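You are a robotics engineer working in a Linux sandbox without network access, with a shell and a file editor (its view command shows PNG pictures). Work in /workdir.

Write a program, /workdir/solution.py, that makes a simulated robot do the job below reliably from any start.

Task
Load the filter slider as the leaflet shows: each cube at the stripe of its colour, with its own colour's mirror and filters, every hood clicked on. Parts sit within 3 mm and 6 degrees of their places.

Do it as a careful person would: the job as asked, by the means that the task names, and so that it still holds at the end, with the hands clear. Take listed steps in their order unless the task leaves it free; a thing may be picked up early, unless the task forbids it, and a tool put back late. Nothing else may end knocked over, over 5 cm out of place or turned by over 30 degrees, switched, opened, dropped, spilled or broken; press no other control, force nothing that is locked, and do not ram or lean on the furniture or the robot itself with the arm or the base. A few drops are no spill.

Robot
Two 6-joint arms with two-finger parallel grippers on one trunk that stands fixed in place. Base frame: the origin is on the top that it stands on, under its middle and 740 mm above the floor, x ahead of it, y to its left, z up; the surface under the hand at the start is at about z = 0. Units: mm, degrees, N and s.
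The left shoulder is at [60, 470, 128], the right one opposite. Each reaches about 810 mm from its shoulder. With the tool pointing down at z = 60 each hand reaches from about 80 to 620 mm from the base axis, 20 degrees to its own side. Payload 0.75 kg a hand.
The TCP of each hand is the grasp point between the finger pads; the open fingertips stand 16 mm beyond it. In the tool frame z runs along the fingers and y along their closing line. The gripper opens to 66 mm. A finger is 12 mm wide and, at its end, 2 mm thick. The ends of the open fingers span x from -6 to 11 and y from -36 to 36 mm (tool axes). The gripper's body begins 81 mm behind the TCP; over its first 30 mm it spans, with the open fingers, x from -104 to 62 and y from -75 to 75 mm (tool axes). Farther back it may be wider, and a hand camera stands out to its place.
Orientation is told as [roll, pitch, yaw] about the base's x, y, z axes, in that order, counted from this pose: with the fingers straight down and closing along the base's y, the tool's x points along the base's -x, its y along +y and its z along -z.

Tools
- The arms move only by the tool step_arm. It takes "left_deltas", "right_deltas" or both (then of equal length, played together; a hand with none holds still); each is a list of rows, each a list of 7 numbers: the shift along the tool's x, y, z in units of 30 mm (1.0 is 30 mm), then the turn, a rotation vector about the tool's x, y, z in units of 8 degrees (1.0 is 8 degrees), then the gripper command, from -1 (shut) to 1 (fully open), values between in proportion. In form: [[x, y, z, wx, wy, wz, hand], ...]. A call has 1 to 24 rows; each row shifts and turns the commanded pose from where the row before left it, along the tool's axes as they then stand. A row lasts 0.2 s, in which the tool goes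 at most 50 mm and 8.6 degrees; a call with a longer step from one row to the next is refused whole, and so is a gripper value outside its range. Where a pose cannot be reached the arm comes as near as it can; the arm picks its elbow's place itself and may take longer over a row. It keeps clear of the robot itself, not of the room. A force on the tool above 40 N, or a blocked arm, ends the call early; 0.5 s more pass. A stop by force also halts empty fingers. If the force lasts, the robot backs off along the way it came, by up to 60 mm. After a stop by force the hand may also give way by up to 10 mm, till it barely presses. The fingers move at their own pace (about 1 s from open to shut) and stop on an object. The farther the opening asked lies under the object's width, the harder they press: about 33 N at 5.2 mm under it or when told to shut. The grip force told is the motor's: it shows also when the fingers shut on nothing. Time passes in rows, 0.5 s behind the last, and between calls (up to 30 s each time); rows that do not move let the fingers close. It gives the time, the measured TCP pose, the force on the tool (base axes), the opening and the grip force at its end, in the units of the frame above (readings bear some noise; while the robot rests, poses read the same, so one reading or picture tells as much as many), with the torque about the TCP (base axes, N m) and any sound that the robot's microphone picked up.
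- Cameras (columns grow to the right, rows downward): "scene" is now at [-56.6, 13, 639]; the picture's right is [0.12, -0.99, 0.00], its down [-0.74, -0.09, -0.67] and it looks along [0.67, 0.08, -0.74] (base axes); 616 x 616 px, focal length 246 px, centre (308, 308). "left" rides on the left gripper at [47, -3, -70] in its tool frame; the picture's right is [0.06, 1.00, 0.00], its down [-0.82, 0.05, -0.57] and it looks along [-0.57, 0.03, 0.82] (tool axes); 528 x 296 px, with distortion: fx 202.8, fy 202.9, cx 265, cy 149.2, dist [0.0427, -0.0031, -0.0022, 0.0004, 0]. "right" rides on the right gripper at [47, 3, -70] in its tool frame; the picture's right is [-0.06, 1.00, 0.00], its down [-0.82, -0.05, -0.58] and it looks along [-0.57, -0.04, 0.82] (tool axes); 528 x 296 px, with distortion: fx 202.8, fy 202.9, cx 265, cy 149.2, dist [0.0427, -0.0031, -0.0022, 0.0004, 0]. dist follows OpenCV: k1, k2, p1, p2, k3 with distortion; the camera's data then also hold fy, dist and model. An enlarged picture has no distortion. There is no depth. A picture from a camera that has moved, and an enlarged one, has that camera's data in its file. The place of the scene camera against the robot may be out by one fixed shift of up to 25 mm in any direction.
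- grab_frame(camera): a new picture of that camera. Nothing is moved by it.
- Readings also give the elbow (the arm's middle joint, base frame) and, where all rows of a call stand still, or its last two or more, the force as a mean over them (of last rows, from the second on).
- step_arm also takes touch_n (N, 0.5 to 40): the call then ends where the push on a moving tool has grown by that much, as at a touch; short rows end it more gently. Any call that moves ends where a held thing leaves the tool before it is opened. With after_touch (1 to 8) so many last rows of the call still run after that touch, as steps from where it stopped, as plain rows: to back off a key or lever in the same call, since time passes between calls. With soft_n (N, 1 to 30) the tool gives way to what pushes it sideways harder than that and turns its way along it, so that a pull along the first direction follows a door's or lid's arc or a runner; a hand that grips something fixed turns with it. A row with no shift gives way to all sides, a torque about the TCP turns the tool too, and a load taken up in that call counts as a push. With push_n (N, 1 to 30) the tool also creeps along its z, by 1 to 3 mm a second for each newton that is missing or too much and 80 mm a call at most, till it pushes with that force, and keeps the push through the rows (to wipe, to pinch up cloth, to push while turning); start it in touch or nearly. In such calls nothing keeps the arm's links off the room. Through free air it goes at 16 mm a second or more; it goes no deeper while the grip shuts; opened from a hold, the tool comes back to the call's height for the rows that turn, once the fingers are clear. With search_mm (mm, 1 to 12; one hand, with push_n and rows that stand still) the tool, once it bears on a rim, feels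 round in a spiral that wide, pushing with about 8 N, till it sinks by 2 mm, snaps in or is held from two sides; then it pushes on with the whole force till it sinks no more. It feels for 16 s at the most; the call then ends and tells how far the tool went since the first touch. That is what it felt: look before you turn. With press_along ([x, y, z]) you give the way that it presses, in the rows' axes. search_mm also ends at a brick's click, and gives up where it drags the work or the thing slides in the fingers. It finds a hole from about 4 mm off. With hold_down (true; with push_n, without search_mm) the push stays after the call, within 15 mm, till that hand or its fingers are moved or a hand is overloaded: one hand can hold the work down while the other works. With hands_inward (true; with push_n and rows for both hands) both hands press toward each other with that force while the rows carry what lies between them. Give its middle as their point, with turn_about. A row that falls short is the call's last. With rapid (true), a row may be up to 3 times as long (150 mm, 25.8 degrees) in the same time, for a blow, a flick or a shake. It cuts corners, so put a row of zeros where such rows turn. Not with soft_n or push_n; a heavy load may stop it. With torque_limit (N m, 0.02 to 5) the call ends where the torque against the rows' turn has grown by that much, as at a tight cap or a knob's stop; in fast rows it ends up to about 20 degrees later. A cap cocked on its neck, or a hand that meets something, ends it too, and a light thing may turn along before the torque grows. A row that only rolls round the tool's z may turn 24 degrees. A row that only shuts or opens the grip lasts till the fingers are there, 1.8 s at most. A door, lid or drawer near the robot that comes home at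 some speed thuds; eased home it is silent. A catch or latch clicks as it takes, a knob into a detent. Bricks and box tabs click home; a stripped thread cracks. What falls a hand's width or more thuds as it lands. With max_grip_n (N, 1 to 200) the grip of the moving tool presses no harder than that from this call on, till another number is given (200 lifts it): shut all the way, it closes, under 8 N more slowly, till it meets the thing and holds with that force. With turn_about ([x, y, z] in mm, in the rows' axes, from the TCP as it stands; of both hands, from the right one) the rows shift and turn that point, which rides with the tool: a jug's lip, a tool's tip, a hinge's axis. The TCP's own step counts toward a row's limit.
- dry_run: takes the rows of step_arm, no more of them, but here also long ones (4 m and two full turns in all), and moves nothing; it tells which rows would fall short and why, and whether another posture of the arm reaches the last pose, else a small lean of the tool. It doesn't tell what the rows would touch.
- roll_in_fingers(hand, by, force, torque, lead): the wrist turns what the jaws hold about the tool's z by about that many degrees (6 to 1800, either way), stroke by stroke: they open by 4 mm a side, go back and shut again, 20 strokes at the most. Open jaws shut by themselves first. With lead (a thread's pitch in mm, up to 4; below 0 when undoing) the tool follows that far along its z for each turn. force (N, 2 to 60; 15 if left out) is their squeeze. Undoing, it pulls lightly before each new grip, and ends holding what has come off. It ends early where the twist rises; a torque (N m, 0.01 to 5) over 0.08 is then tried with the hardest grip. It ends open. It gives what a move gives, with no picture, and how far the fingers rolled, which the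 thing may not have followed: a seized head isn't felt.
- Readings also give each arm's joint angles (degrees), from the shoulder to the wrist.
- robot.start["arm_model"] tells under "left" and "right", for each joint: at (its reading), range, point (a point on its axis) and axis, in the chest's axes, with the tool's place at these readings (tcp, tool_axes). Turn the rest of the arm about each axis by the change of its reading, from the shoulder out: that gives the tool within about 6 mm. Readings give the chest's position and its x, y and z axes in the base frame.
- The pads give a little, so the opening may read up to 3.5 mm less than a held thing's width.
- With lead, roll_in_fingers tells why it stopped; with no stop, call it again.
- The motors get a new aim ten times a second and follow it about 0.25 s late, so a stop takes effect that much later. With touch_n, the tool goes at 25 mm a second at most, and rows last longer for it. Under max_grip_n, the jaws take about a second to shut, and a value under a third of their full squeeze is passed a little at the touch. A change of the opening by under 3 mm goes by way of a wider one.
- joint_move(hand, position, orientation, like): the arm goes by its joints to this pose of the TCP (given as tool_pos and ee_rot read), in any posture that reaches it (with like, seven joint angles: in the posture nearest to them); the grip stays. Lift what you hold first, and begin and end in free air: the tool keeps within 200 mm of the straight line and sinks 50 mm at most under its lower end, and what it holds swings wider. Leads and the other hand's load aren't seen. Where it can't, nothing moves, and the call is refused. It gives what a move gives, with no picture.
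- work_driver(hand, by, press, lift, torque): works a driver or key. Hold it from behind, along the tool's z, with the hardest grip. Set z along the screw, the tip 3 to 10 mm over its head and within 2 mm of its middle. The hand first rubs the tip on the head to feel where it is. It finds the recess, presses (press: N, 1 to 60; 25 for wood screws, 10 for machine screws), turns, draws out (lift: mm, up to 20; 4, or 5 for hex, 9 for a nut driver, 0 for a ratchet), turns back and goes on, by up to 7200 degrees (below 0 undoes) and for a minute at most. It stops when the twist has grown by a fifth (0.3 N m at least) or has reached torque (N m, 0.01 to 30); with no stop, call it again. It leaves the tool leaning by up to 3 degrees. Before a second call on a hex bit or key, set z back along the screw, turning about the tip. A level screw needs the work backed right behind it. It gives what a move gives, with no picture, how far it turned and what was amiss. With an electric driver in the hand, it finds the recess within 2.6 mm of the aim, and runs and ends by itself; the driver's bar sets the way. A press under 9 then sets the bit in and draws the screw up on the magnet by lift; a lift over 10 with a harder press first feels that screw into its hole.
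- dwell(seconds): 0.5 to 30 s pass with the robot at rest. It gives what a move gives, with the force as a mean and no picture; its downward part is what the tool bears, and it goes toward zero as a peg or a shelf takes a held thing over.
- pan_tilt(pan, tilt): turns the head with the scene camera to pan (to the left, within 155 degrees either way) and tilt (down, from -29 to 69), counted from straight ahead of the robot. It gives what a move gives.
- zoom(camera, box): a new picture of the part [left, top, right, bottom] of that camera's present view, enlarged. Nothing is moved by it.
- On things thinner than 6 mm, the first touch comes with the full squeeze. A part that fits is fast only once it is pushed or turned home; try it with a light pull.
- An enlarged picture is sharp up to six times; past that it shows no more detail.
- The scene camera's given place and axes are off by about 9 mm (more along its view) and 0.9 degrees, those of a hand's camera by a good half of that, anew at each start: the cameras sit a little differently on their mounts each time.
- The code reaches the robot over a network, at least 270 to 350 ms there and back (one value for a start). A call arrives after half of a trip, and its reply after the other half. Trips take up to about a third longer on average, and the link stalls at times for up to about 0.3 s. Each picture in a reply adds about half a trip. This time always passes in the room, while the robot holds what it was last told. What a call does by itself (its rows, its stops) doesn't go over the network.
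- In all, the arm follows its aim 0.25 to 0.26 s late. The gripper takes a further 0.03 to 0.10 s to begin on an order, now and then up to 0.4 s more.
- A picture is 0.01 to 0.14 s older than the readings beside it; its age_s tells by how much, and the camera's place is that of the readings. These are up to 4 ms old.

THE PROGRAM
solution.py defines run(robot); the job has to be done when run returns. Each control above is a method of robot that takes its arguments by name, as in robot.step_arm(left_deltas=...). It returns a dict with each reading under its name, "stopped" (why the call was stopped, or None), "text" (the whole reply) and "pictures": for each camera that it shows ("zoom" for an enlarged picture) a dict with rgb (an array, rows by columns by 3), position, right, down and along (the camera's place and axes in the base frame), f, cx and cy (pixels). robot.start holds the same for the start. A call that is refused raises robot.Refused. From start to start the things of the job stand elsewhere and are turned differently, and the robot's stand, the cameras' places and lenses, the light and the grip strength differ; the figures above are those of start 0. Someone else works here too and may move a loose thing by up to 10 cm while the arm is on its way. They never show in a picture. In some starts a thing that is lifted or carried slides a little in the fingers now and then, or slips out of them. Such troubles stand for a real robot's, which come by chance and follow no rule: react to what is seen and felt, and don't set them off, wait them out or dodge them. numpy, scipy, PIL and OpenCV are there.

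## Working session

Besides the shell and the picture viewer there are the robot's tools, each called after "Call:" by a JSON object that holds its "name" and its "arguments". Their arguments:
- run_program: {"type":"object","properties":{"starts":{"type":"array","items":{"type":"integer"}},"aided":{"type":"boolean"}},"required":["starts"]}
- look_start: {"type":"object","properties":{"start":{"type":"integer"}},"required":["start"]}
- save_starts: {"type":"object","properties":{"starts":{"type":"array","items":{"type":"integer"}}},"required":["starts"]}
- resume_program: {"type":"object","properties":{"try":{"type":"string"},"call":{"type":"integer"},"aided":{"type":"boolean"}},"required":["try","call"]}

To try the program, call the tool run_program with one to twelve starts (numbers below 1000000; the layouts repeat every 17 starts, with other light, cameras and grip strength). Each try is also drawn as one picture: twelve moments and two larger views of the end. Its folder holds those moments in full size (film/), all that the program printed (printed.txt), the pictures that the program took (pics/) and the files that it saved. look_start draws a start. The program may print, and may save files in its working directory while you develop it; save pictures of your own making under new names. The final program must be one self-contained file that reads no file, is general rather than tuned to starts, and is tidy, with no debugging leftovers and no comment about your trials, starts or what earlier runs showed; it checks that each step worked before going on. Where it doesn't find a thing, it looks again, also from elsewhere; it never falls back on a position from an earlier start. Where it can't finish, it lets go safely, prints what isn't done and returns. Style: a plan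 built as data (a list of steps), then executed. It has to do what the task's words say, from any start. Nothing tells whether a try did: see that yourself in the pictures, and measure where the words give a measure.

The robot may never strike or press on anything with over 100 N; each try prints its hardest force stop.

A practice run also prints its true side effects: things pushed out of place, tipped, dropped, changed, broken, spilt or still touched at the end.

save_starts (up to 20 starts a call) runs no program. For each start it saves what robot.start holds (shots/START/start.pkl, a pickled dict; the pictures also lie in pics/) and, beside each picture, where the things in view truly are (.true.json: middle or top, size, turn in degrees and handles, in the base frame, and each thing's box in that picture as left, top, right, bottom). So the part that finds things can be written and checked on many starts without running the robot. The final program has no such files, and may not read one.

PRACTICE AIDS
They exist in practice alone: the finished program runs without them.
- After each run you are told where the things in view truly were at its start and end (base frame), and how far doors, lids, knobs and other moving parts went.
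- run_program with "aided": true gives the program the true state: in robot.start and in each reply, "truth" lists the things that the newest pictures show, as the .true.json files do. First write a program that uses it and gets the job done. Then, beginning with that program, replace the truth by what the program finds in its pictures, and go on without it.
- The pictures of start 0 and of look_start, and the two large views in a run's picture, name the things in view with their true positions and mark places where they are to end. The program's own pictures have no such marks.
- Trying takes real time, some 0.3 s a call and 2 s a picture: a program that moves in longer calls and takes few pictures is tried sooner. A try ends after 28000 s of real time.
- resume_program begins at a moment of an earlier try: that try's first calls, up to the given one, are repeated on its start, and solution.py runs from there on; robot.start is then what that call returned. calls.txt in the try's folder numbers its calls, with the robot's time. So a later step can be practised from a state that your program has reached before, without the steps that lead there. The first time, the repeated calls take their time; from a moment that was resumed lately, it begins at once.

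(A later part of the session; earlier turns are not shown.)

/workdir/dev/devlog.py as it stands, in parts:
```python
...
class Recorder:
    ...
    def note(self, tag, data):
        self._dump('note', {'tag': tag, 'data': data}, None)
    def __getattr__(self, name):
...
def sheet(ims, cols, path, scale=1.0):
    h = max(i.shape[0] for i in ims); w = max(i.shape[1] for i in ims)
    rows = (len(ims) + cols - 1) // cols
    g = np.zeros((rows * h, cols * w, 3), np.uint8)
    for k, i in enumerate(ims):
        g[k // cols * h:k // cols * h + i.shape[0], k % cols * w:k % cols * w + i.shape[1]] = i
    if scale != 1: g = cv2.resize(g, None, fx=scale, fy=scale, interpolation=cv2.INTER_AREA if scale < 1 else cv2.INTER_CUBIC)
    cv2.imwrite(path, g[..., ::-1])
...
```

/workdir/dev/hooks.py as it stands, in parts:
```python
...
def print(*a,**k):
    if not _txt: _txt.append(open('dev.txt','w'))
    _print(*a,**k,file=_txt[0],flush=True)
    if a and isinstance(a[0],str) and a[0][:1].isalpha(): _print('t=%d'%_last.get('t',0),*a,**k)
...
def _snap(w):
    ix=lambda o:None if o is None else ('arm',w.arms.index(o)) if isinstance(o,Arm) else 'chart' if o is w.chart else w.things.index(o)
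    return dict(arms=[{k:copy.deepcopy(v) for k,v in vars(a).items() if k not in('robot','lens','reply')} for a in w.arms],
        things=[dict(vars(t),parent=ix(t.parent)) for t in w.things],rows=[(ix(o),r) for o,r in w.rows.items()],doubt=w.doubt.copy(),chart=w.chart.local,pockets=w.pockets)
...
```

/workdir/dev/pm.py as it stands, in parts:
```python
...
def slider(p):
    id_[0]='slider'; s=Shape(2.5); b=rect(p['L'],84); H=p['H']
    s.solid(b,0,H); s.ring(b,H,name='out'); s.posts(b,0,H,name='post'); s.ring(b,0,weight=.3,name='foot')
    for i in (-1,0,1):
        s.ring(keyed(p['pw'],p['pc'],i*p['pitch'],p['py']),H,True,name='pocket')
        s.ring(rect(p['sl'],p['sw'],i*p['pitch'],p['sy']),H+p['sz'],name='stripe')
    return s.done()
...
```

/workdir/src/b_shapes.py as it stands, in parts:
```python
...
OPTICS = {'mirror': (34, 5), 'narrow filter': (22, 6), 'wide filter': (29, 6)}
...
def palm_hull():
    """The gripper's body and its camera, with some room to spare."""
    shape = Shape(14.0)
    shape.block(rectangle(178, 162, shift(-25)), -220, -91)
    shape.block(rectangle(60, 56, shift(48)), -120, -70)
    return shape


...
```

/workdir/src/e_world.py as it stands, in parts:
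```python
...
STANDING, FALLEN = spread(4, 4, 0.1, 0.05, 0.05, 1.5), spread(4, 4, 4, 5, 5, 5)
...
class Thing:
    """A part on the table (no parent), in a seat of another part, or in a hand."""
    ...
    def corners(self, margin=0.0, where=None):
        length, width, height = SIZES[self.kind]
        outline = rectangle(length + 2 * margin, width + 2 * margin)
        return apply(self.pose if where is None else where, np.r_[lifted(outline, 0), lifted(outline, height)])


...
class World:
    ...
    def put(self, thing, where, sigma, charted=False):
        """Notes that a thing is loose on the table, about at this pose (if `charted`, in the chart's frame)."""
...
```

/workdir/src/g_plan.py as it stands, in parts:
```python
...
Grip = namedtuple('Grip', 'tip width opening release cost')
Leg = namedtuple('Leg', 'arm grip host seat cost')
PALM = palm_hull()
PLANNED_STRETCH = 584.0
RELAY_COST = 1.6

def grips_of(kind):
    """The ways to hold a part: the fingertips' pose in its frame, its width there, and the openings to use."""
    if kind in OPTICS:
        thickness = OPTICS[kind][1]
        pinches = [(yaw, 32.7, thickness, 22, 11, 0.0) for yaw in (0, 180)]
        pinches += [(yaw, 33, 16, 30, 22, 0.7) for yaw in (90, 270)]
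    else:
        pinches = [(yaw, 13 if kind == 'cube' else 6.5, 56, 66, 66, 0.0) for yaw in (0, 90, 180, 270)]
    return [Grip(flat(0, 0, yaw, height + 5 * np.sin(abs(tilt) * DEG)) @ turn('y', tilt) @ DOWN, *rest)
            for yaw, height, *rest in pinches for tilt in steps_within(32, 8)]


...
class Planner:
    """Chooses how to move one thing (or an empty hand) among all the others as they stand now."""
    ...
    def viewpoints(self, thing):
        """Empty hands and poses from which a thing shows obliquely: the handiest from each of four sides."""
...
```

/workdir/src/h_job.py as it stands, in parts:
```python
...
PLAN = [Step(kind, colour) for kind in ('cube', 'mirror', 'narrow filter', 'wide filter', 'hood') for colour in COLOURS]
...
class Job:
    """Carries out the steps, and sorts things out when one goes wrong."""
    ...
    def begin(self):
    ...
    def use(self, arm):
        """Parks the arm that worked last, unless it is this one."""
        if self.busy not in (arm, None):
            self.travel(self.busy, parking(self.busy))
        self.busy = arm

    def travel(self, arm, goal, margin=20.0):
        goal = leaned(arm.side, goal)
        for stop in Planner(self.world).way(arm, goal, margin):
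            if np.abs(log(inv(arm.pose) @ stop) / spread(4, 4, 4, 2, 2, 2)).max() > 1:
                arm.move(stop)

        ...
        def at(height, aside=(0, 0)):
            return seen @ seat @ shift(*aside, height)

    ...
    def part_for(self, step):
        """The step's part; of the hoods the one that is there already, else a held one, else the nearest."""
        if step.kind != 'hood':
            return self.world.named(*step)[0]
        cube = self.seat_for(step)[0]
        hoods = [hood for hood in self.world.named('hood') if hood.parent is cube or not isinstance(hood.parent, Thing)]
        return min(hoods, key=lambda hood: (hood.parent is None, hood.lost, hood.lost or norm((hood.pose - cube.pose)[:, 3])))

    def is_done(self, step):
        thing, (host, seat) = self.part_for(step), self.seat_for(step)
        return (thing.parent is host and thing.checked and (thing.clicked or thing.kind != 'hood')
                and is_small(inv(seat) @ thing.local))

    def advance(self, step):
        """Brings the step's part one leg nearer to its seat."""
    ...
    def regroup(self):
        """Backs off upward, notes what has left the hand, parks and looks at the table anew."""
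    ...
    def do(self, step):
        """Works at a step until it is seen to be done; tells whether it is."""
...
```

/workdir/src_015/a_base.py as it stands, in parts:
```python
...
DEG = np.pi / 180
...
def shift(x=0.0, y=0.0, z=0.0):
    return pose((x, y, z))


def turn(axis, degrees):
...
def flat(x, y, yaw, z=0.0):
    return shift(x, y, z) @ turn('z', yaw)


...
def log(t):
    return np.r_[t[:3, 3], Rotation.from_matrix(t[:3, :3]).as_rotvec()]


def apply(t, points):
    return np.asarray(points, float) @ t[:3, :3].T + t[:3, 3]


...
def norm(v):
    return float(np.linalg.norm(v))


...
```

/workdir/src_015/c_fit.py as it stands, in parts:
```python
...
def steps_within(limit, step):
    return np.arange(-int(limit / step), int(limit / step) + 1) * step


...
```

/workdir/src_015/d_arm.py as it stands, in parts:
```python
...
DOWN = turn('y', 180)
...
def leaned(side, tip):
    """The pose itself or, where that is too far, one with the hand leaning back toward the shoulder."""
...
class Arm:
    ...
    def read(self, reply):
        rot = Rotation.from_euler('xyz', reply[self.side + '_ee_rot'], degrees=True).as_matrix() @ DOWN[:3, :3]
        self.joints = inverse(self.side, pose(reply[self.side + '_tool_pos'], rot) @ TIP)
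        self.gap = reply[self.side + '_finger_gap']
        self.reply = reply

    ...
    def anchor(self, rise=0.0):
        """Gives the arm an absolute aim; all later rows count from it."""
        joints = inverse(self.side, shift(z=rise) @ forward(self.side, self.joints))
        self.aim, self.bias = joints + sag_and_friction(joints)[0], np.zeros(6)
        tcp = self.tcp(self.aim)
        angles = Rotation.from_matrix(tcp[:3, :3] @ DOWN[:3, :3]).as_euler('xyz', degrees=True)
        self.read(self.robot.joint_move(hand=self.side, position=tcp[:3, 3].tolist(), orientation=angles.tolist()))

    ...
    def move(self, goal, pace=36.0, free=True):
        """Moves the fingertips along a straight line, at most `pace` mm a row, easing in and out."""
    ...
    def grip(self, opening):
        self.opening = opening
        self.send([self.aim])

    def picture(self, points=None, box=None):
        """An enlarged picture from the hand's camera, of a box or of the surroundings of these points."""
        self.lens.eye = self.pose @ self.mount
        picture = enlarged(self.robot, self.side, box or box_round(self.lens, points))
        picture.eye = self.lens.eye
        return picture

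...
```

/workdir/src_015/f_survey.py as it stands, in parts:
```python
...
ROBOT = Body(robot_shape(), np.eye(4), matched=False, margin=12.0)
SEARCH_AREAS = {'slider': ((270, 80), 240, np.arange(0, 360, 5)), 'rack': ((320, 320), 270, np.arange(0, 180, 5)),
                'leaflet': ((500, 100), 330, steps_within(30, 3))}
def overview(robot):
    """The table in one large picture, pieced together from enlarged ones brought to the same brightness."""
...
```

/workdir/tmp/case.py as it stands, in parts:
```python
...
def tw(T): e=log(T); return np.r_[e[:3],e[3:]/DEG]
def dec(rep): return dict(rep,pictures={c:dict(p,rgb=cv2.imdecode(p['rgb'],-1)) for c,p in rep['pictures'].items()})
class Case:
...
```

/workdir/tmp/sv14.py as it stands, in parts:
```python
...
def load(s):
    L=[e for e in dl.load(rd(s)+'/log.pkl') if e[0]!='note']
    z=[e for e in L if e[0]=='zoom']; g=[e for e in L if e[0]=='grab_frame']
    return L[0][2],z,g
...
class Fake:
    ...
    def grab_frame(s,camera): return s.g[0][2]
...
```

View /workdir/tmp/a.png

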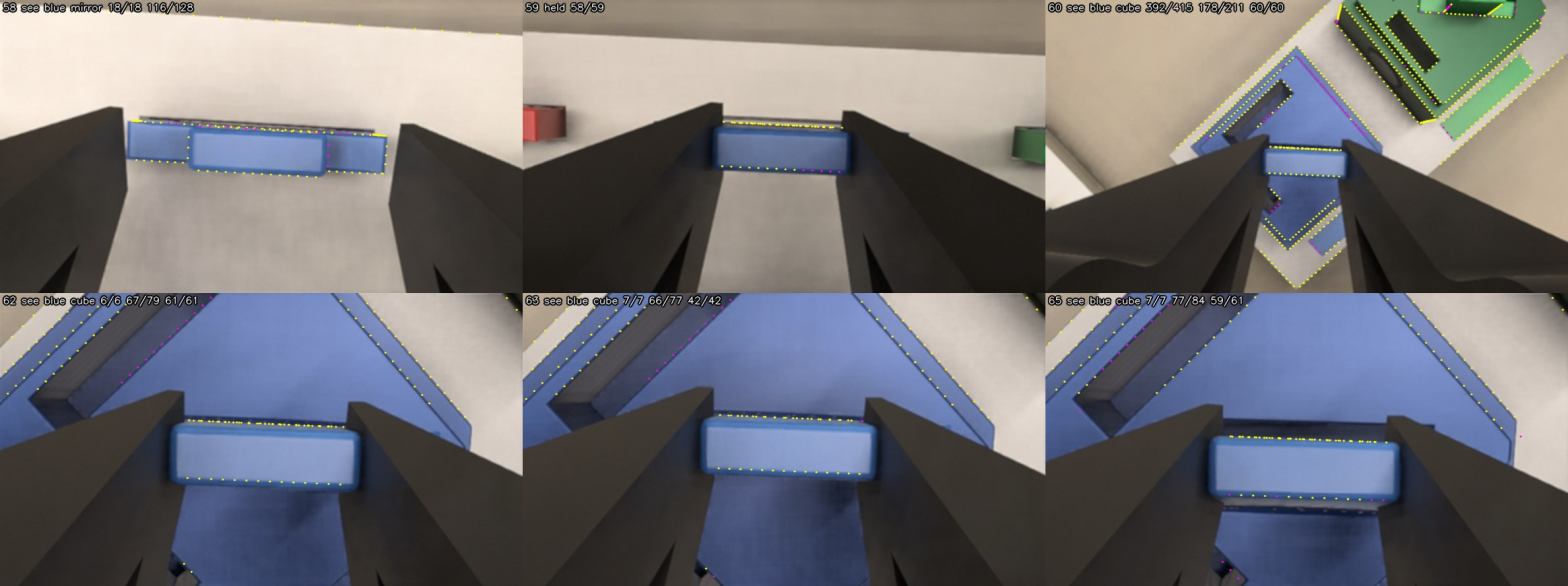

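```bash
cd /workdir && cp -r src src_016
python - <<'E'
def sub(f,a,b):
    s=open(f).read(); assert s.count(a)==1,(f,a); open(f,'w').write(s.replace(a,b))
sub('src/g_plan.py','''    return [Grip(flat(0, 0, yaw, height + 5 * np.sin(abs(tilt) * DEG)) @ turn('y', tilt) @ DOWN, *rest)
            for yaw, height, *rest in pinches for tilt in steps_within(32, 8)]
''','''    grips = []
    for (yaw, height, *sizes, cost), tilt in itertools.product(pinches, steps_within(32, 8)):
        tip = flat(0, 0, yaw, height + 5 * np.sin(abs(tilt) * DEG)) @ turn('y', tilt) @ DOWN
        overhead = max(0.0, 1 - norm(apply(tip, LENS)[:2]) / 30)
        grips.append(Grip(tip, *sizes, cost + 1.5 * overhead))
    return grips
''')
sub('src/g_plan.py','''PALM = palm_hull()
''','''PALM = palm_hull()
LENS = (43, 0, -84)
''')
sub('src/g_plan.py','''in its frame, its width there, and the openings to use."""''','''in its frame, its width there, and the openings to use.

    A grip that puts the camera straight above the part costs extra, as the part's sides do not show then.
    """''')
sub('src/f_survey.py','np.arange(0, 180, 5)','np.arange(-180, 0, 5)')
E
cat > dev/drop.py <<'E'
# ---- dev: fakes slip-outs by opening the fingers in mid-carry
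_rng=np.random.default_rng(); _drop={'left':None,'which':lambda thing:False,'job':None}
class _Dropper(_dl.Recorder):
    def step_arm(self,**kw):
        call=_dl.Recorder.__getattr__(self,'step_arm'); (key,rows),=kw.items()
        if _drop['left'] is None or rows[0][6]>-0.99: return call(**kw)
        way=np.cumsum([30*norm(r[:3])+0.6*8*norm(r[3:6])+3 for r in rows])
        if way[-1]<_drop['left']: _drop['left']-=way[-1]; return call(**kw)
        j=int(np.searchsorted(way,_drop['left'])); _drop['left']=None
        w=_drop['job'].grip.width; rows=[list(r) for r in rows[:j+2]][:22]+[[0]*7]*2
        for r in rows[min(j,21):]: r[6]=min(1,(w+10)/33-1)
        call(**{key:rows}); rep=call(**{key:[[0,0,0,0,0,0,-1]]*3})
        return dict(rep,stopped='FAKE: the held thing left the tool')
_take1=Job.take
def _take(self,arm,thing,grip,*a):
    _drop['job']=self; _take1(self,arm,thing,grip,*a)
    if _drop['which'](thing):
        far=norm((self.world.slider.pose-thing.pose)[:2,3]) if thing.kind in OPTICS else 250
        _drop['left']=_rng.uniform(0,far+230); print('DROP planned for',thing,'after %.0f'%_drop['left'])
Job.take=_take
_let1=Job.let_go
def _let(self,*a): _drop['left']=None; _let1(self,*a)
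Job.let_go=_let
E
cat > dev/exp5.py <<'E'
NM={'cube':'filter cube','hood':'light hood'}
def run(robot):
    robot=_Dropper(robot); job=Job(robot); job.begin(); w=job.world
    cubes=_os.getcwd()[-1] in '08'
    def truth(): return robot.grab_frame(camera='scene')['truth']
    for step in (PLAN[:3]*3 if cubes else PLAN):
        if not cubes and step.kind=='cube':
            if not job.do(step): return
            continue
        _drop['which']=lambda t:True; job.failed=[]
        thing=job.part_for(step)
        if thing.lost or job.is_done(step): continue
        job.use(None); before=truth()
        try:
            for _ in range(3):
                job.advance(step)
                if job.is_done(step): break
            continue
        except Trouble as e: print('trouble',e)
        if not isinstance(thing.parent,Arm) or thing.parent.gap>2: job.regroup(); continue
        arm=thing.parent; at=thing.pose
        arm.move(leaned(arm.side,shift(z=40)@arm.pose),8,free=False)
        thing.parent,thing.local,thing.lost=None,at,True
        job.use(None); arm.anchor(); after=truth(); nm=NM.get(thing.kind,thing.kind)
        new=[u for u in after if u['name']==nm and all(norm(np.subtract(u['centre'],v['centre']))>3 or abs(u['tilt']-v['tilt'])>3 for v in before if v['name']==nm)]
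        print('FELL',thing,'from',at[:3,3].round(),'to',[(u['centre'],u['tilt'],u['foot_top_z']) for u in new])
        robot.note('scene',dict(world=_snap(w),thing=w.things.index(thing),eye=job.eye,truth=new)); overview(robot)
        spot=np.array(new[0]['centre']) if new else at[:3,3]*(1,1,0)+(0,0,20)
        if spot[2]<-5: continue
        ghost=Thing('hood',local=shift(*(spot+_rng.uniform(-8,8,3)*(1,1,0))*(1,1,0),)@shift(z=spot[2]-18))
        for arm,tip in Planner(w).viewpoints(ghost)[:2]:
            arm.opening=66.0; job.use(arm); job.travel(arm,leaned(arm.side,shift(z=35)@tip@shift(-12)),40)
            robot.note('hunt',dict(world=_snap(w),thing=w.things.index(thing),arm=w.arms.index(arm),spot=ghost.corners().mean(0),truth=new))
            arm.picture(ghost.corners(30))
        if new and thing.kind in ('cube','hood') and new[0]['tilt']<3 and spot[2]<20:
            if cubes: w.put(thing,flat(*spot[:2],new[0]['yaw']),STANDING*3)
        if thing.kind=='hood' and thing.lost: w.things.remove(thing); w.things.append(Thing('hood',local=np.eye(4),parent=w.leaflet))
    job.use(None)
E
python dev/build.py dev/hooks.py dev/drop.py dev/exp5.py && python -c "import solution"
```

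```text
(no output)
```

Call:
{"name": "run_program", "arguments": {"starts": [220,221,222,223,224,228], "aided": true}}

```text
start 220: the program ran to its end; ended at 433 s after 238 calls; force stops 0; side effects: none; picture: runs/017_start220/film.png
truly, at the start (base frame, mm): filter slider middle [261.0, 50.0, 13.0], turned -91.0 degrees; filter cube middle [174.0, -152.0, 18.0], turned 0.0 degrees; mirror middle [163.0, 328.0, 27.0], turned -112.0 degrees; narrow filter middle [186.0, 254.0, 27.0], turned -112.0 degrees; wide filter middle [208.0, 310.0, 27.0], turned -112.0 degrees; filter cube middle [239.0, -304.0, 18.0], turned -51.0 degrees; mirror middle [230.0, 237.0, 27.0], turned -112.0 degrees; narrow filter middle [185.0, 383.0, 27.0], turned -112.0 degrees; wide filter middle [275.0, 348.0, 27.0], turned -112.0 degrees; filter cube middle [328.0, -178.0, 18.0], turned -172.0 degrees; mirror middle [230.0, 366.0, 27.0], turned -112.0 degrees; narrow filter middle [252.0, 292.0, 27.0], turned -112.0 degrees; wide filter middle [141.0, 272.0, 27.0], turned -112.0 degrees; light hood middle [372.0, -46.0, 19.0], turned 169.0 degrees; light hood middle [448.0, -179.0, 19.0], turned 97.0 degrees; light hood middle [330.0, -269.0, 19.0], turned -77.0 degrees
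truly, at the end (base frame, mm): filter slider middle [261.0, 50.0, 13.0], turned -91.0 degrees; filter cube middle [224.0, 36.0, 33.0], turned -47.0 degrees; mirror middle [163.0, 328.0, 27.0], turned -112.0 degrees; narrow filter middle [186.0, 254.0, 27.0], turned -112.0 degrees; wide filter middle [208.0, 310.0, 27.0], turned -112.0 degrees; filter cube middle [227.0, -143.0, 18.0], turned -83.0 degrees; mirror middle [230.0, 237.0, 27.0], turned -112.0 degrees; narrow filter middle [185.0, 383.0, 27.0], turned -112.0 degrees; wide filter middle [275.0, 348.0, 27.0], turned -112.0 degrees; filter cube middle [324.0, -113.0, 28.0], turned -106.0 degrees; mirror middle [230.0, 366.0, 27.0], turned -112.0 degrees; narrow filter middle [252.0, 292.0, 27.0], turned -112.0 degrees; wide filter middle [141.0, 272.0, 27.0], turned -112.0 degrees; light hood middle [372.0, -46.0, 19.0], turned 169.0 degrees; light hood middle [448.0, -179.0, 19.0], turned 97.0 degrees; light hood middle [330.0, -269.0, 19.0], turned -77.0 degrees
t=68 DROP planned for red cube after 205
t=76 trouble the right arm was stopped: FAKE: the held thing left the tool
t=85 FELL red cube from [287. -58.  56.] to [([309.0, -119.0, 28.0], 90, [0.0, 56.0])]
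t=137 DROP planned for green cube after 240
t=145 trouble the right arm was stopped: FAKE: the held thing left the tool
t=154 FELL green cube from [260. -94.  63.] to [([244.0, -153.0, 18.0], 0, [0.0, 36.0])]
t=193 trouble the blue cube does not show where it was expected
t=239 DROP planned for green cube after 86
t=246 trouble the right arm was stopped: FAKE: the held thing left the tool
t=256 FELL green cube from [258. -80.  68.] to [([245.0, -128.0, 18.0], 0, [0.0, 36.0]), ([317.0, -116.0, 28.0], 90, [0.0, 56.0])]
t=317 DROP planned for blue cube after 256
t=326 trouble the left arm was stopped: FAKE: the held thing left the tool
t=337 FELL blue cube from [243.  66.  68.] to [([224.0, 36.0, 33.0], 0, [15.0, 51.0])]
t=390 DROP planned for green cube after 7
t=395 trouble the right arm was stopped: FAKE: the held thing left the tool
t=404 FELL green cube from [ 252. -133.   47.] to [([227.0, -143.0, 18.0], 0, [0.0, 36.0]), ([324.0, -113.0, 28.0], 90, [0.0, 56.0])]

start 221: the program crashed; ended at 1053 s after 585 calls; force stops 0; side effects: none; picture: runs/017_start221/film.png
truly, at the start (base frame, mm): filter slider middle [278.0, 113.0, 13.0], turned 126.0 degrees; filter cube middle [239.0, -243.0, 18.0], turned -38.0 degrees; mirror middle [326.0, 386.0, 27.0], turned -95.0 degrees; narrow filter middle [368.0, 322.0, 27.0], turned -95.0 degrees; wide filter middle [373.0, 382.0, 27.0], turned -95.0 degrees; filter cube middle [342.0, -312.0, 18.0], turned -153.0 degrees; mirror middle [415.0, 317.0, 27.0], turned -95.0 degrees; narrow filter middle [331.0, 446.0, 27.0], turned -95.0 degrees; wide filter middle [427.0, 437.0, 27.0], turned -95.0 degrees; filter cube middle [314.0, -72.0, 18.0], turned 155.0 degrees; mirror middle [379.0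, 442.0, 27.0], turned -95.0 degrees; narrow filter middle [421.0, 377.0, 27.0], turned -95.0 degrees; wide filter middle [320.0, 327.0, 27.0], turned -95.0 degrees; light hood middle [417.0, -99.0, 19.0], turned -119.0 degrees; light hood middle [514.0, -125.0, 19.0], turned 98.0 degrees; light hood middle [571.0, -296.0, 19.0], turned 62.0 degrees
truly, at the end (base frame, mm): filter slider middle [278.0, 113.0, 13.0], turned 126.0 degrees; filter cube middle [326.0, 36.0, 27.0], turned 127.0 degrees; mirror middle [343.0, 262.0, 3.0], turned -169.0 degrees; narrow filter middle [352.0, 202.0, 3.0], turned -60.0 degrees; wide filter middle [316.0, 53.0, 67.0], turned 136.0 degrees; filter cube middle [280.0, 99.0, 27.0], turned 126.0 degrees; mirror middle [456.0, 319.0, 3.0], turned -94.0 degrees; narrow filter middle [275.0, 97.0, 48.0], turned -65.0 degrees; wide filter middle [328.0, 224.0, 22.0], turned -180.0 degrees; filter cube middle [234.0, 162.0, 27.0], turned 126.0 degrees; mirror middle [397.0, 440.0, 20.0], turned -96.0 degrees; narrow filter middle [461.0, 375.0, 3.0], turned 4.0 degrees; wide filter middle [275.0, 105.0, 66.0], turned -78.0 degrees; light hood middle [369.0, -88.0, 19.0], turned -116.0 degrees; light hood middle [514.0, -125.0, 19.0], turned 98.0 degrees; light hood middle [571.0, -296.0, 19.0], turned 62.0 degrees
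 to [([275.0, 105.0, 66.0], 90, [51.0, 80.0])]
t=858 DROP planned for green wide filter after 399
t=869 trouble the left arm was stopped: FAKE: the held thing left the tool
t=876 FELL green wide filter from [311. 187.  83.] to [([328.0, 224.0, 22.0], 0, [0.0, 44.0])]
t=922 DROP planned for blue wide filter after 516
t=933 trouble the left arm was stopped: FAKE: the held thing left the tool
t=941 FELL blue wide filter from [313.  31.  87.] to [([316.0, 53.0, 67.0], 0, [45.0, 89.0])]
t=1000 DROP planned for hood after 119
t=1007 trouble the right arm was stopped: FAKE: the held thing left the tool
t=1015 FELL hood from [304. -74.  52.] to [([369.0, -88.0, 19.0], 0, [0.0, 37.0])]
Traceback (most recent call last):
  File "solution.py", line 1696, in run
    job.advance(step)
    ~~~~~~~~~~~^^^^^^
  File "solution.py", line 1497, in advance
    self.take(leg.arm, thing, leg.grip)
    ~~~~~~~~~^^^^^^^^^^^^^^^^^^^^^^^^^^
  File "solution.py", line 1671, in _take
    _drop['job']=self; _take1(self,arm,thing,grip,*a)
                       ~~~~~~^^^^^^^^^^^^^^^^^^^^^^^^
  File "solution.py", line 1631, in f
    r=f0(self,*a,**k)
  File "solution.py", line 1359, in take
    seen = world.see(arm, thing, None if thing.parent is None else thing.corners(60))
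  File "solution.py", line 1586, in f
    try: return f0(self,*a,**k)
                ~~^^^^^^^^^^^^^
  File "solution.py", line 1596, in f
    self.robot.note('case',dict(fn=name,n=_n[0]+1,world=_snap(self),arm=self.arms.index(arm),thing=self.things.index(thing),args=a))
                                                        ~~~~~^^^^^^
  File "solution.py", line 1592, in _snap
    things=[dict(vars(t),parent=ix(t.parent)) for t in w.things],rows=[(ix(o),r) for o,r in w.rows.items()],doubt=w.doubt.copy(),chart=w.chart.local,pockets=w.pockets)
                                                                        ~~^^^
  File "solution.py", line 1590, in <lambda>
    ix=lambda o:None if o is None else ('arm',w.arms.index(o)) if isinstance(o,Arm) else 'chart' if o is w.chart else w.things.index(o)
                                                                                                                      ~~~~~~~~~~~~~~^^^
ValueError: <<run_path>.Thing object at 0x7fbad8847c50> is not in list

start 222: the program crashed; ended at 1063 s after 568 calls; force stops 0; side effects: none; picture: runs/017_start222/film.png
truly, at the start (base frame, mm): filter slider middle [240.0, 130.0, 13.0], turned 176.0 degrees; filter cube middle [258.0, -187.0, 18.0], turned -172.0 degrees; mirror middle [156.0, 299.0, 27.0], turned -70.0 degrees; narrow filter middle [222.0, 259.0, 27.0], turned -70.0 degrees; wide filter middle [201.0, 316.0, 27.0], turned -70.0 degrees; filter cube middle [219.0, -343.0, 18.0], turned -53.0 degrees; mirror middle [267.0, 276.0, 27.0], turned -70.0 degrees; narrow filter middle [135.0, 355.0, 27.0], turned -70.0 degrees; wide filter middle [225.0, 388.0, 27.0], turned -70.0 degrees; filter cube middle [169.0, -17.0, 18.0], turned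 17.0 degrees; mirror middle [180.0, 372.0, 27.0], turned -70.0 degrees; narrow filter middle [246.0, 332.0, 27.0], turned -70.0 degrees; wide filter middle [177.0, 243.0, 27.0], turned -70.0 degrees; light hood middle [259.0, -58.0, 19.0], turned -1.0 degrees; light hood middle [459.0, -108.0, 19.0], turned -102.0 degrees; light hood middle [342.0, -321.0, 19.0], turned -112.0 degrees
truly, at the end (base frame, mm): filter slider middle [240.0, 130.0, 13.0], turned 176.0 degrees; filter cube middle [330.0, 117.0, 27.0], turned 176.0 degrees; mirror middle [185.0, 271.0, 39.0], turned -98.0 degrees; narrow filter middle [267.0, 183.0, 18.0], turned -93.0 degrees; wide filter middle [287.0, 123.0, 56.0], turned -163.0 degrees; filter cube middle [252.0, 123.0, 27.0], turned 177.0 degrees; mirror middle [262.0, 253.0, 39.0], turned -93.0 degrees; narrow filter middle [81.0, 326.0, 3.0], turned -97.0 degrees; wide filter middle [208.0, 383.0, 20.0], turned -70.0 degrees; filter cube middle [174.0, 128.0, 27.0], turned 176.0 degrees; mirror middle [14.0, 186.0, 17.0], turned 19.0 degrees; narrow filter middle [221.0, 116.0, 26.0], turned 124.0 degrees; wide filter middle [196.0, 201.0, 3.0], turned 111.0 degrees; light hood middle [160.0, 11.0, 20.0], turned -167.0 degrees; light hood middle [459.0, -108.0, 19.0], turned -102.0 degrees; light hood middle [342.0, -321.0, 19.0], turned -112.0 degrees
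 to [([196.0, 201.0, 3.0], 90, [0.0, 6.0])]
t=833 DROP planned for green wide filter after 42
t=840 trouble the left arm was stopped: FAKE: the held thing left the tool
t=847 FELL green wide filter from [225. 375.  67.] to [([208.0, 383.0, 20.0], 90, [17.0, 23.0])]
t=903 DROP planned for blue wide filter after 352
t=912 trouble the left arm was stopped: FAKE: the held thing left the tool
t=925 FELL blue wide filter from [320. 110.  86.] to [([287.0, 123.0, 56.0], 53, [31.0, 81.0])]
t=978 DROP planned for hood after 441
t=992 trouble the left arm was stopped: FAKE: the held thing left the tool
t=1000 FELL hood from [172. 130. 103.] to [([160.0, 11.0, 20.0], 149, [-10.0, 50.0])]
Traceback (most recent call last):
  File "solution.py", line 1696, in run
    job.advance(step)
    ~~~~~~~~~~~^^^^^^
  File "solution.py", line 1497, in advance
    self.take(leg.arm, thing, leg.grip)
    ~~~~~~~~~^^^^^^^^^^^^^^^^^^^^^^^^^^
  File "solution.py", line 1671, in _take
    _drop['job']=self; _take1(self,arm,thing,grip,*a)
                       ~~~~~~^^^^^^^^^^^^^^^^^^^^^^^^
  File "solution.py", line 1631, in f
    r=f0(self,*a,**k)
  File "solution.py", line 1359, in take
    seen = world.see(arm, thing, None if thing.parent is None else thing.corners(60))
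  File "solution.py", line 1586, in f
    try: return f0(self,*a,**k)
                ~~^^^^^^^^^^^^^
  File "solution.py", line 1596, in f
    self.robot.note('case',dict(fn=name,n=_n[0]+1,world=_snap(self),arm=self.arms.index(arm),thing=self.things.index(thing),args=a))
                                                        ~~~~~^^^^^^
  File "solution.py", line 1592, in _snap
    things=[dict(vars(t),parent=ix(t.parent)) for t in w.things],rows=[(ix(o),r) for o,r in w.rows.items()],doubt=w.doubt.copy(),chart=w.chart.local,pockets=w.pockets)
                                                                        ~~^^^
  File "solution.py", line 1590, in <lambda>
    ix=lambda o:None if o is None else ('arm',w.arms.index(o)) if isinstance(o,Arm) else 'chart' if o is w.chart else w.things.index(o)
                                                                                                                      ~~~~~~~~~~~~~~^^^
ValueError: <<run_path>.Thing object at 0x7f5ff7b7fc50> is not in list

start 223: the program crashed; ended at 877 s after 506 calls; force stops 0; side effects: none; picture: runs/017_start223/film.png
truly, at the start (base frame, mm): filter slider middle [252.0, 0.0, 13.0], turned -178.0 degrees; filter cube middle [229.0, -263.0, 18.0], turned 156.0 degrees; mirror middle [185.0, 298.0, 27.0], turned -82.0 degrees; narrow filter middle [241.0, 246.0, 27.0], turned -82.0 degrees; wide filter middle [233.0, 305.0, 27.0], turned -82.0 degrees; filter cube middle [214.0, -426.0, 18.0], turned -68.0 degrees; mirror middle [289.0, 253.0, 27.0], turned -82.0 degrees; narrow filter middle [177.0, 358.0, 27.0], turned -82.0 degrees; wide filter middle [272.0, 371.0, 27.0], turned -82.0 degrees; filter cube middle [126.0, -153.0, 18.0], turned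 -125.0 degrees; mirror middle [224.0, 364.0, 27.0], turned -82.0 degrees; narrow filter middle [280.0, 312.0, 27.0], turned -82.0 degrees; wide filter middle [194.0, 239.0, 27.0], turned -82.0 degrees; light hood middle [281.0, -172.0, 19.0], turned 4.0 degrees; light hood middle [351.0, -274.0, 19.0], turned -125.0 degrees; light hood middle [495.0, -340.0, 19.0], turned -88.0 degrees
truly, at the end (base frame, mm): filter slider middle [252.0, 0.0, 13.0], turned -178.0 degrees; filter cube middle [344.0, -4.0, 27.0], turned -178.0 degrees; mirror middle [218.0, 265.0, 20.0], turned 170.0 degrees; narrow filter middle [361.0, 10.0, 56.0], turned 4.0 degrees; wide filter middle [243.0, 66.0, 3.0], turned -5.0 degrees; filter cube middle [266.0, -6.0, 27.0], turned -178.0 degrees; mirror middle [274.0, 170.0, 17.0], turned 75.0 degrees; narrow filter middle [284.0, 4.0, 56.0], turned -88.0 degrees; wide filter middle [269.0, 194.0, 22.0], turned -125.0 degrees; filter cube middle [188.0, -8.0, 27.0], turned -178.0 degrees; mirror middle [192.0, 125.0, 22.0], turned -174.0 degrees; narrow filter middle [280.0, 313.0, 27.0], turned -82.0 degrees; wide filter middle [206.0, 168.0, 22.0], turned -121.0 degrees; light hood middle [195.0, -169.0, 20.0], turned 165.0 degrees; light hood middle [351.0, -274.0, 19.0], turned -125.0 degrees; light hood middle [495.0, -340.0, 19.0], turned -88.0 degrees
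5.] to [([206.0, 168.0, 22.0], 0, [0.0, 44.0])]
t=696 DROP planned for green wide filter after 274
t=702 trouble the left arm was stopped: FAKE: the held thing left the tool
t=713 FELL green wide filter from [268. 136.  69.] to [([269.0, 194.0, 22.0], 0, [0.0, 44.0])]
t=757 DROP planned for blue wide filter after 86
t=762 trouble the left arm was stopped: FAKE: the held thing left the tool
t=771 FELL blue wide filter from [261. 216.  56.] to [([243.0, 66.0, 3.0], 90, [0.0, 6.0])]
t=817 DROP planned for hood after 374
t=829 trouble the right arm was stopped: FAKE: the held thing left the tool
t=840 FELL hood from [202. -28.  96.] to [([195.0, -169.0, 20.0], 150, [-10.0, 50.0])]
Traceback (most recent call last):
  File "solution.py", line 1696, in run
    job.advance(step)
    ~~~~~~~~~~~^^^^^^
  File "solution.py", line 1497, in advance
    self.take(leg.arm, thing, leg.grip)
    ~~~~~~~~~^^^^^^^^^^^^^^^^^^^^^^^^^^
  File "solution.py", line 1671, in _take
    _drop['job']=self; _take1(self,arm,thing,grip,*a)
                       ~~~~~~^^^^^^^^^^^^^^^^^^^^^^^^
  File "solution.py", line 1631, in f
    r=f0(self,*a,**k)
  File "solution.py", line 1359, in take
    seen = world.see(arm, thing, None if thing.parent is None else thing.corners(60))
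  File "solution.py", line 1586, in f
    try: return f0(self,*a,**k)
                ~~^^^^^^^^^^^^^
  File "solution.py", line 1596, in f
    self.robot.note('case',dict(fn=name,n=_n[0]+1,world=_snap(self),arm=self.arms.index(arm),thing=self.things.index(thing),args=a))
                                                        ~~~~~^^^^^^
  File "solution.py", line 1592, in _snap
    things=[dict(vars(t),parent=ix(t.parent)) for t in w.things],rows=[(ix(o),r) for o,r in w.rows.items()],doubt=w.doubt.copy(),chart=w.chart.local,pockets=w.pockets)
                                                                        ~~^^^
  File "solution.py", line 1590, in <lambda>
    ix=lambda o:None if o is None else ('arm',w.arms.index(o)) if isinstance(o,Arm) else 'chart' if o is w.chart else w.things.index(o)
                                                                                                                      ~~~~~~~~~~~~~~^^^
ValueError: <<run_path>.Thing object at 0x7f19bfc869c0> is not in list

start 224: the program crashed; ended at 918 s after 521 calls; force stops 0; side effects: fs wide blue is still touched; picture: runs/017_start224/film.png
truly, at the start (base frame, mm): filter slider middle [222.0, 9.0, 13.0], turned -60.0 degrees; filter cube middle [186.0, -336.0, 18.0], turned 15.0 degrees; mirror middle [280.0, 255.0, 27.0], turned -59.0 degrees; narrow filter middle [352.0, 228.0, 27.0], turned -59.0 degrees; wide filter middle [321.0, 280.0, 27.0], turned -59.0 degrees; filter cube middle [291.0, -384.0, 18.0], turned 156.0 degrees; mirror middle [393.0, 253.0, 27.0], turned -59.0 degrees; narrow filter middle [249.0, 307.0, 27.0], turned -59.0 degrees; wide filter middle [331.0, 356.0, 27.0], turned -59.0 degrees; filter cube middle [205.0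, -190.0, 18.0], turned 179.0 degrees; mirror middle [290.0, 331.0, 27.0], turned -59.0 degrees; narrow filter middle [362.0, 304.0, 27.0], turned -59.0 degrees; wide filter middle [310.0, 204.0, 27.0], turned -59.0 degrees; light hood middle [415.0, -174.0, 19.0], turned -155.0 degrees; light hood middle [387.0, -318.0, 19.0], turned 124.0 degrees; light hood middle [518.0, -347.0, 19.0], turned -118.0 degrees
truly, at the end (base frame, mm): filter slider middle [222.0, 9.0, 13.0], turned -60.0 degrees; filter cube middle [181.0, 91.0, 27.0], turned -60.0 degrees; mirror middle [174.0, 192.0, 3.0], turned -78.0 degrees; narrow filter middle [279.0, 177.0, 22.0], turned -22.0 degrees; wide filter middle [253.0, 514.0, 279.0], turned 1.0 degrees; filter cube middle [220.0, 24.0, 27.0], turned -59.0 degrees; mirror middle [343.0, 157.0, 3.0], turned 105.0 degrees; narrow filter middle [235.0, 204.0, 22.0], turned -25.0 degrees; wide filter middle [258.0, 374.0, 3.0], turned 90.0 degrees; filter cube middle [260.0, -43.0, 27.0], turned -59.0 degrees; mirror middle [302.0, 315.0, 20.0], turned -63.0 degrees; narrow filter middle [355.0, 282.0, 39.0], turned -54.0 degrees; wide filter middle [276.0, -34.0, 37.0], turned -59.0 degrees; light hood middle [393.0, -100.0, 19.0], turned 131.0 degrees; light hood middle [387.0, -318.0, 19.0], turned 124.0 degrees; light hood middle [518.0, -347.0, 19.0], turned -118.0 degrees
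m was stopped: FAKE: the held thing left the tool
t=661 FELL red wide filter from [278. -35.  46.] to [([276.0, -34.0, 37.0], 0, [15.0, 59.0])]
t=708 DROP planned for green wide filter after 118
t=716 trouble the left arm was stopped: FAKE: the held thing left the tool
t=723 FELL green wide filter from [301. 238.  76.] to [([258.0, 374.0, 3.0], 90, [0.0, 6.0])]
t=775 DROP planned for blue wide filter after 469
t=802 trouble the left arm was stopped: FAKE: the held thing left the tool
t=864 DROP planned for hood after 232
t=872 trouble the right arm was stopped: FAKE: the held thing left the tool
t=881 FELL hood from [305. -81.  90.] to [([311.0, -131.0, 23.0], 9, [0.0, 46.0])]
Traceback (most recent call last):
  File "solution.py", line 1696, in run
    job.advance(step)
    ~~~~~~~~~~~^^^^^^
  File "solution.py", line 1497, in advance
    self.take(leg.arm, thing, leg.grip)
    ~~~~~~~~~^^^^^^^^^^^^^^^^^^^^^^^^^^
  File "solution.py", line 1671, in _take
    _drop['job']=self; _take1(self,arm,thing,grip,*a)
                       ~~~~~~^^^^^^^^^^^^^^^^^^^^^^^^
  File "solution.py", line 1631, in f
    r=f0(self,*a,**k)
  File "solution.py", line 1359, in take
    seen = world.see(arm, thing, None if thing.parent is None else thing.corners(60))
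  File "solution.py", line 1586, in f
    try: return f0(self,*a,**k)
                ~~^^^^^^^^^^^^^
  File "solution.py", line 1596, in f
    self.robot.note('case',dict(fn=name,n=_n[0]+1,world=_snap(self),arm=self.arms.index(arm),thing=self.things.index(thing),args=a))
                                                        ~~~~~^^^^^^
  File "solution.py", line 1592, in _snap
    things=[dict(vars(t),parent=ix(t.parent)) for t in w.things],rows=[(ix(o),r) for o,r in w.rows.items()],doubt=w.doubt.copy(),chart=w.chart.local,pockets=w.pockets)
                                                                        ~~^^^
  File "solution.py", line 1590, in <lambda>
    ix=lambda o:None if o is None else ('arm',w.arms.index(o)) if isinstance(o,Arm) else 'chart' if o is w.chart else w.things.index(o)
                                                                                                                      ~~~~~~~~~~~~~~^^^
ValueError: <<run_path>.Thing object at 0x7fb4fb7438a0> is not in list

start 228: the program ran to its end; ended at 258 s after 153 calls; force stops 0; side effects: none; picture: runs/017_start228/film.png
truly, at the start (base frame, mm): filter slider middle [209.0, 116.0, 13.0], turned -94.0 degrees; filter cube middle [109.0, -152.0, 18.0], turned -64.0 degrees; mirror middle [245.0, 408.0, 27.0], turned -78.0 degrees; narrow filter middle [304.0, 360.0, 27.0], turned -78.0 degrees; wide filter middle [292.0, 418.0, 27.0], turned -78.0 degrees; filter cube middle [98.0, -311.0, 18.0], turned -120.0 degrees; mirror middle [351.0, 370.0, 27.0], turned -78.0 degrees; narrow filter middle [232.0, 467.0, 27.0], turned -78.0 degrees; wide filter middle [326.0, 487.0, 27.0], turned -78.0 degrees; filter cube middle [315.0, 46.0, 18.0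], turned 154.0 degrees; mirror middle [279.0, 477.0, 27.0], turned -78.0 degrees; narrow filter middle [338.0, 428.0, 27.0], turned -78.0 degrees; wide filter middle [257.0, 349.0, 27.0], turned -78.0 degrees; light hood middle [342.0, -39.0, 19.0], turned -98.0 degrees; light hood middle [458.0, -122.0, 19.0], turned 10.0 degrees; light hood middle [331.0, -205.0, 19.0], turned -176.0 degrees
truly, at the end (base frame, mm): filter slider middle [209.0, 116.0, 13.0], turned -94.0 degrees; filter cube middle [109.0, -152.0, 18.0], turned -64.0 degrees; mirror middle [245.0, 408.0, 27.0], turned -78.0 degrees; narrow filter middle [304.0, 360.0, 27.0], turned -78.0 degrees; wide filter middle [292.0, 418.0, 27.0], turned -78.0 degrees; filter cube middle [106.0, -157.0, 54.0], turned -167.0 degrees; mirror middle [351.0, 370.0, 27.0], turned -78.0 degrees; narrow filter middle [232.0, 467.0, 27.0], turned -78.0 degrees; wide filter middle [326.0, 487.0, 27.0], turned -78.0 degrees; filter cube middle [216.0, 51.0, 30.0], turned -92.0 degrees; mirror middle [279.0, 477.0, 27.0], turned -78.0 degrees; narrow filter middle [338.0, 428.0, 27.0], turned -78.0 degrees; wide filter middle [257.0, 349.0, 27.0], turned -78.0 degrees; light hood middle [342.0, -39.0, 19.0], turned -98.0 degrees; light hood middle [458.0, -122.0, 19.0], turned 10.0 degrees; light hood middle [331.0, -205.0, 19.0], turned -176.0 degrees
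t=69 DROP planned for red cube after 262
t=80 trouble the left arm was stopped: FAKE: the held thing left the tool
t=89 FELL red cube from [208.  48.  58.] to [([216.0, 51.0, 30.0], 7, [9.0, 52.0])]
t=139 DROP planned for green cube after 367
t=152 trouble the right arm was stopped: FAKE: the held thing left the tool
t=162 FELL green cube from [ 106. -108.  144.] to [([106.0, -157.0, 54.0], 0, [36.0, 72.0])]
t=201 trouble the blue cube does not show where it was expected
t=212 trouble there is no way to bring the red cube to its place
t=212 trouble there is no way to bring the red cube to its place
```

```bash
cd /workdir; grep -h FELL runs/017_start22[1-4]/dev.txt | cut -c6-130; cat > tmp/drops.py <<'E'
exec(open('/workdir/tmp/case.py').read())
def drops(run):
    L=dl.load(glob.glob('/workdir/runs/'+run)[0]+'/log.pkl',decode=False); st=dec(L[0][2]); out=[]
    for k,e in enumerate(L):
        if e[0]=='note' and e[1]['tag']=='scene':
            out.append(dict(e[1]['data'],start=st,run=run,shots=[x for x in L[k+1:k+14]],hunts=[]))
        if e[0]=='note' and e[1]['tag']=='hunt':
            out[-1]['hunts'].append(Case(st,e[1]['data'],L[k+1][2]))
    return out
RUNS=['017_start%d'%s for s in (220,228,221,222,223,224)]
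E
python - <<'E'
exec(open('/workdir/tmp/drops.py').read())
ims=[]
for r in RUNS:
    for d in drops(r):
        if d['hunts']:
            im=dec(d['hunts'][0].z)['pictures']['zoom']['rgb'].copy(); t=d['world']['things'][d['thing']]
            cv2.putText(im,'%d %s %s %s'%(len(ims),t['colour'],t['kind'],[(u['centre'][2],u['tilt']) for u in d['truth'][:1]]),(4,24),0,.8,(255,255,0),2); ims.append(im)
print(len(ims)); dl.sheet(ims[:24],4,'tmp/a.png',.72); dl.sheet(ims[24:],4,'tmp/b.png',.72)
E
```

```text
red mirror from [373. 430.  69.] to [([397.0, 440.0, 20.0], 90, [17.0, 22.0])]
green mirror from [405. 300.  47.] to [([456.0, 319.0, 3.0], 90, [0.0, 5.0])]
blue mirror from [325. 269.  75.] to [([343.0, 262.0, 3.0], 90, [0.0, 5.0])]
red narrow filter from [389. 336.  72.] to [([461.0, 375.0, 3.0], 90, [0.0, 6.0])]
green narrow filter from [291.  82.  65.] to [([275.0, 97.0, 48.0], 90, [45.0, 51.0])]
blue narrow filter from [352. 185.  64.] to [([352.0, 202.0, 3.0], 90, [0.0, 6.0])]
red wide filter from [223. 156.  85.] to [([275.0, 105.0, 66.0], 90, [51.0, 80.0])]
green wide filter from [311. 187.  83.] to [([328.0, 224.0, 22.0], 0, [0.0, 44.0])]
blue wide filter from [313.  31.  87.] to [([316.0, 53.0, 67.0], 0, [45.0, 89.0])]
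hood from [304. -74.  52.] to [([369.0, -88.0, 19.0], 0, [0.0, 37.0])]
red mirror from [169. 219.  86.] to [([14.0, 186.0, 17.0], 90, [0.0, 34.0])]
green mirror from [259. 242.  55.] to [([262.0, 253.0, 39.0], 0, [17.0, 61.0])]
blue mirror from [195. 259.  72.] to [([185.0, 271.0, 39.0], 0, [17.0, 61.0])]
red narrow filter from [191. 128.  65.] to [([211.0, 120.0, 26.0], 90, [15.0, 38.0])]
green narrow filter from [132. 358.  86.] to [([81.0, 326.0, 3.0], 90, [0.0, 6.0])]
blue narrow filter from [292. 178.  69.] to [([267.0, 183.0, 18.0], 67, [-1.0, 37.0])]
red wide filter from [172. 210.  73.] to [([196.0, 201.0, 3.0], 90, [0.0, 6.0])]
green wide filter from [225. 375.  67.] to [([208.0, 383.0, 20.0], 90, [17.0, 23.0])]
blue wide filter from [320. 110.  86.] to [([287.0, 123.0, 56.0], 53, [31.0, 81.0])]
hood from [172. 130. 103.] to [([160.0, 11.0, 20.0], 149, [-10.0, 50.0])]
red mirror from [192. 100.  83.] to [([192.0, 125.0, 22.0], 0, [0.0, 44.0])]
green mirror from [278. 183.  53.] to [([274.0, 170.0, 17.0], 90, [0.0, 34.0])]
blue mirror from [183. 301.  69.] to [([221.0, 264.0, 20.0], 90, [17.0, 22.0])]
red narrow filter from [278. 313.  66.] to []
green narrow filter from [285.  -5.  53.] to [([284.0, 4.0, 56.0], 70, [38.0, 74.0])]
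blue narrow filter from [363.  -3.  63.] to [([361.0, 10.0, 56.0], 90, [45.0, 67.0])]
red wide filter from [190. 168.  55.] to [([206.0, 168.0, 22.0], 0, [0.0, 44.0])]
green wide filter from [268. 136.  69.] to [([269.0, 194.0, 22.0], 0, [0.0, 44.0])]
blue wide filter from [261. 216.  56.] to [([243.0, 66.0, 3.0], 90, [0.0, 6.0])]
hood from [202. -28.  96.] to [([195.0, -169.0, 20.0], 150, [-10.0, 50.0])]
red mirror from [285. 233.  73.] to [([302.0, 315.0, 20.0], 90, [17.0, 22.0])]
green mirror from [222.  18.  65.] to [([343.0, 157.0, 3.0], 90, [0.0, 5.0])]
blue mirror from [161. 177.  64.] to [([174.0, 192.0, 3.0], 90, [0.0, 5.0])]
red narrow filter from [349. 255.  71.] to [([355.0, 282.0, 39.0], 0, [17.0, 61.0])]
green narrow filter from [233. 162.  68.] to [([235.0, 204.0, 22.0], 0, [0.0, 44.0])]
blue narrow filter from [254. 158.  80.] to [([279.0, 177.0, 22.0], 0, [0.0, 44.0])]
red wide filter from [278. -35.  46.] to [([276.0, -34.0, 37.0], 0, [15.0, 59.0])]
green wide filter from [301. 238.  76.] to [([258.0, 374.0, 3.0], 90, [0.0, 6.0])]
hood from [305. -81.  90.] to [([311.0, -131.0, 23.0], 9, [0.0, 46.0])]
45
```

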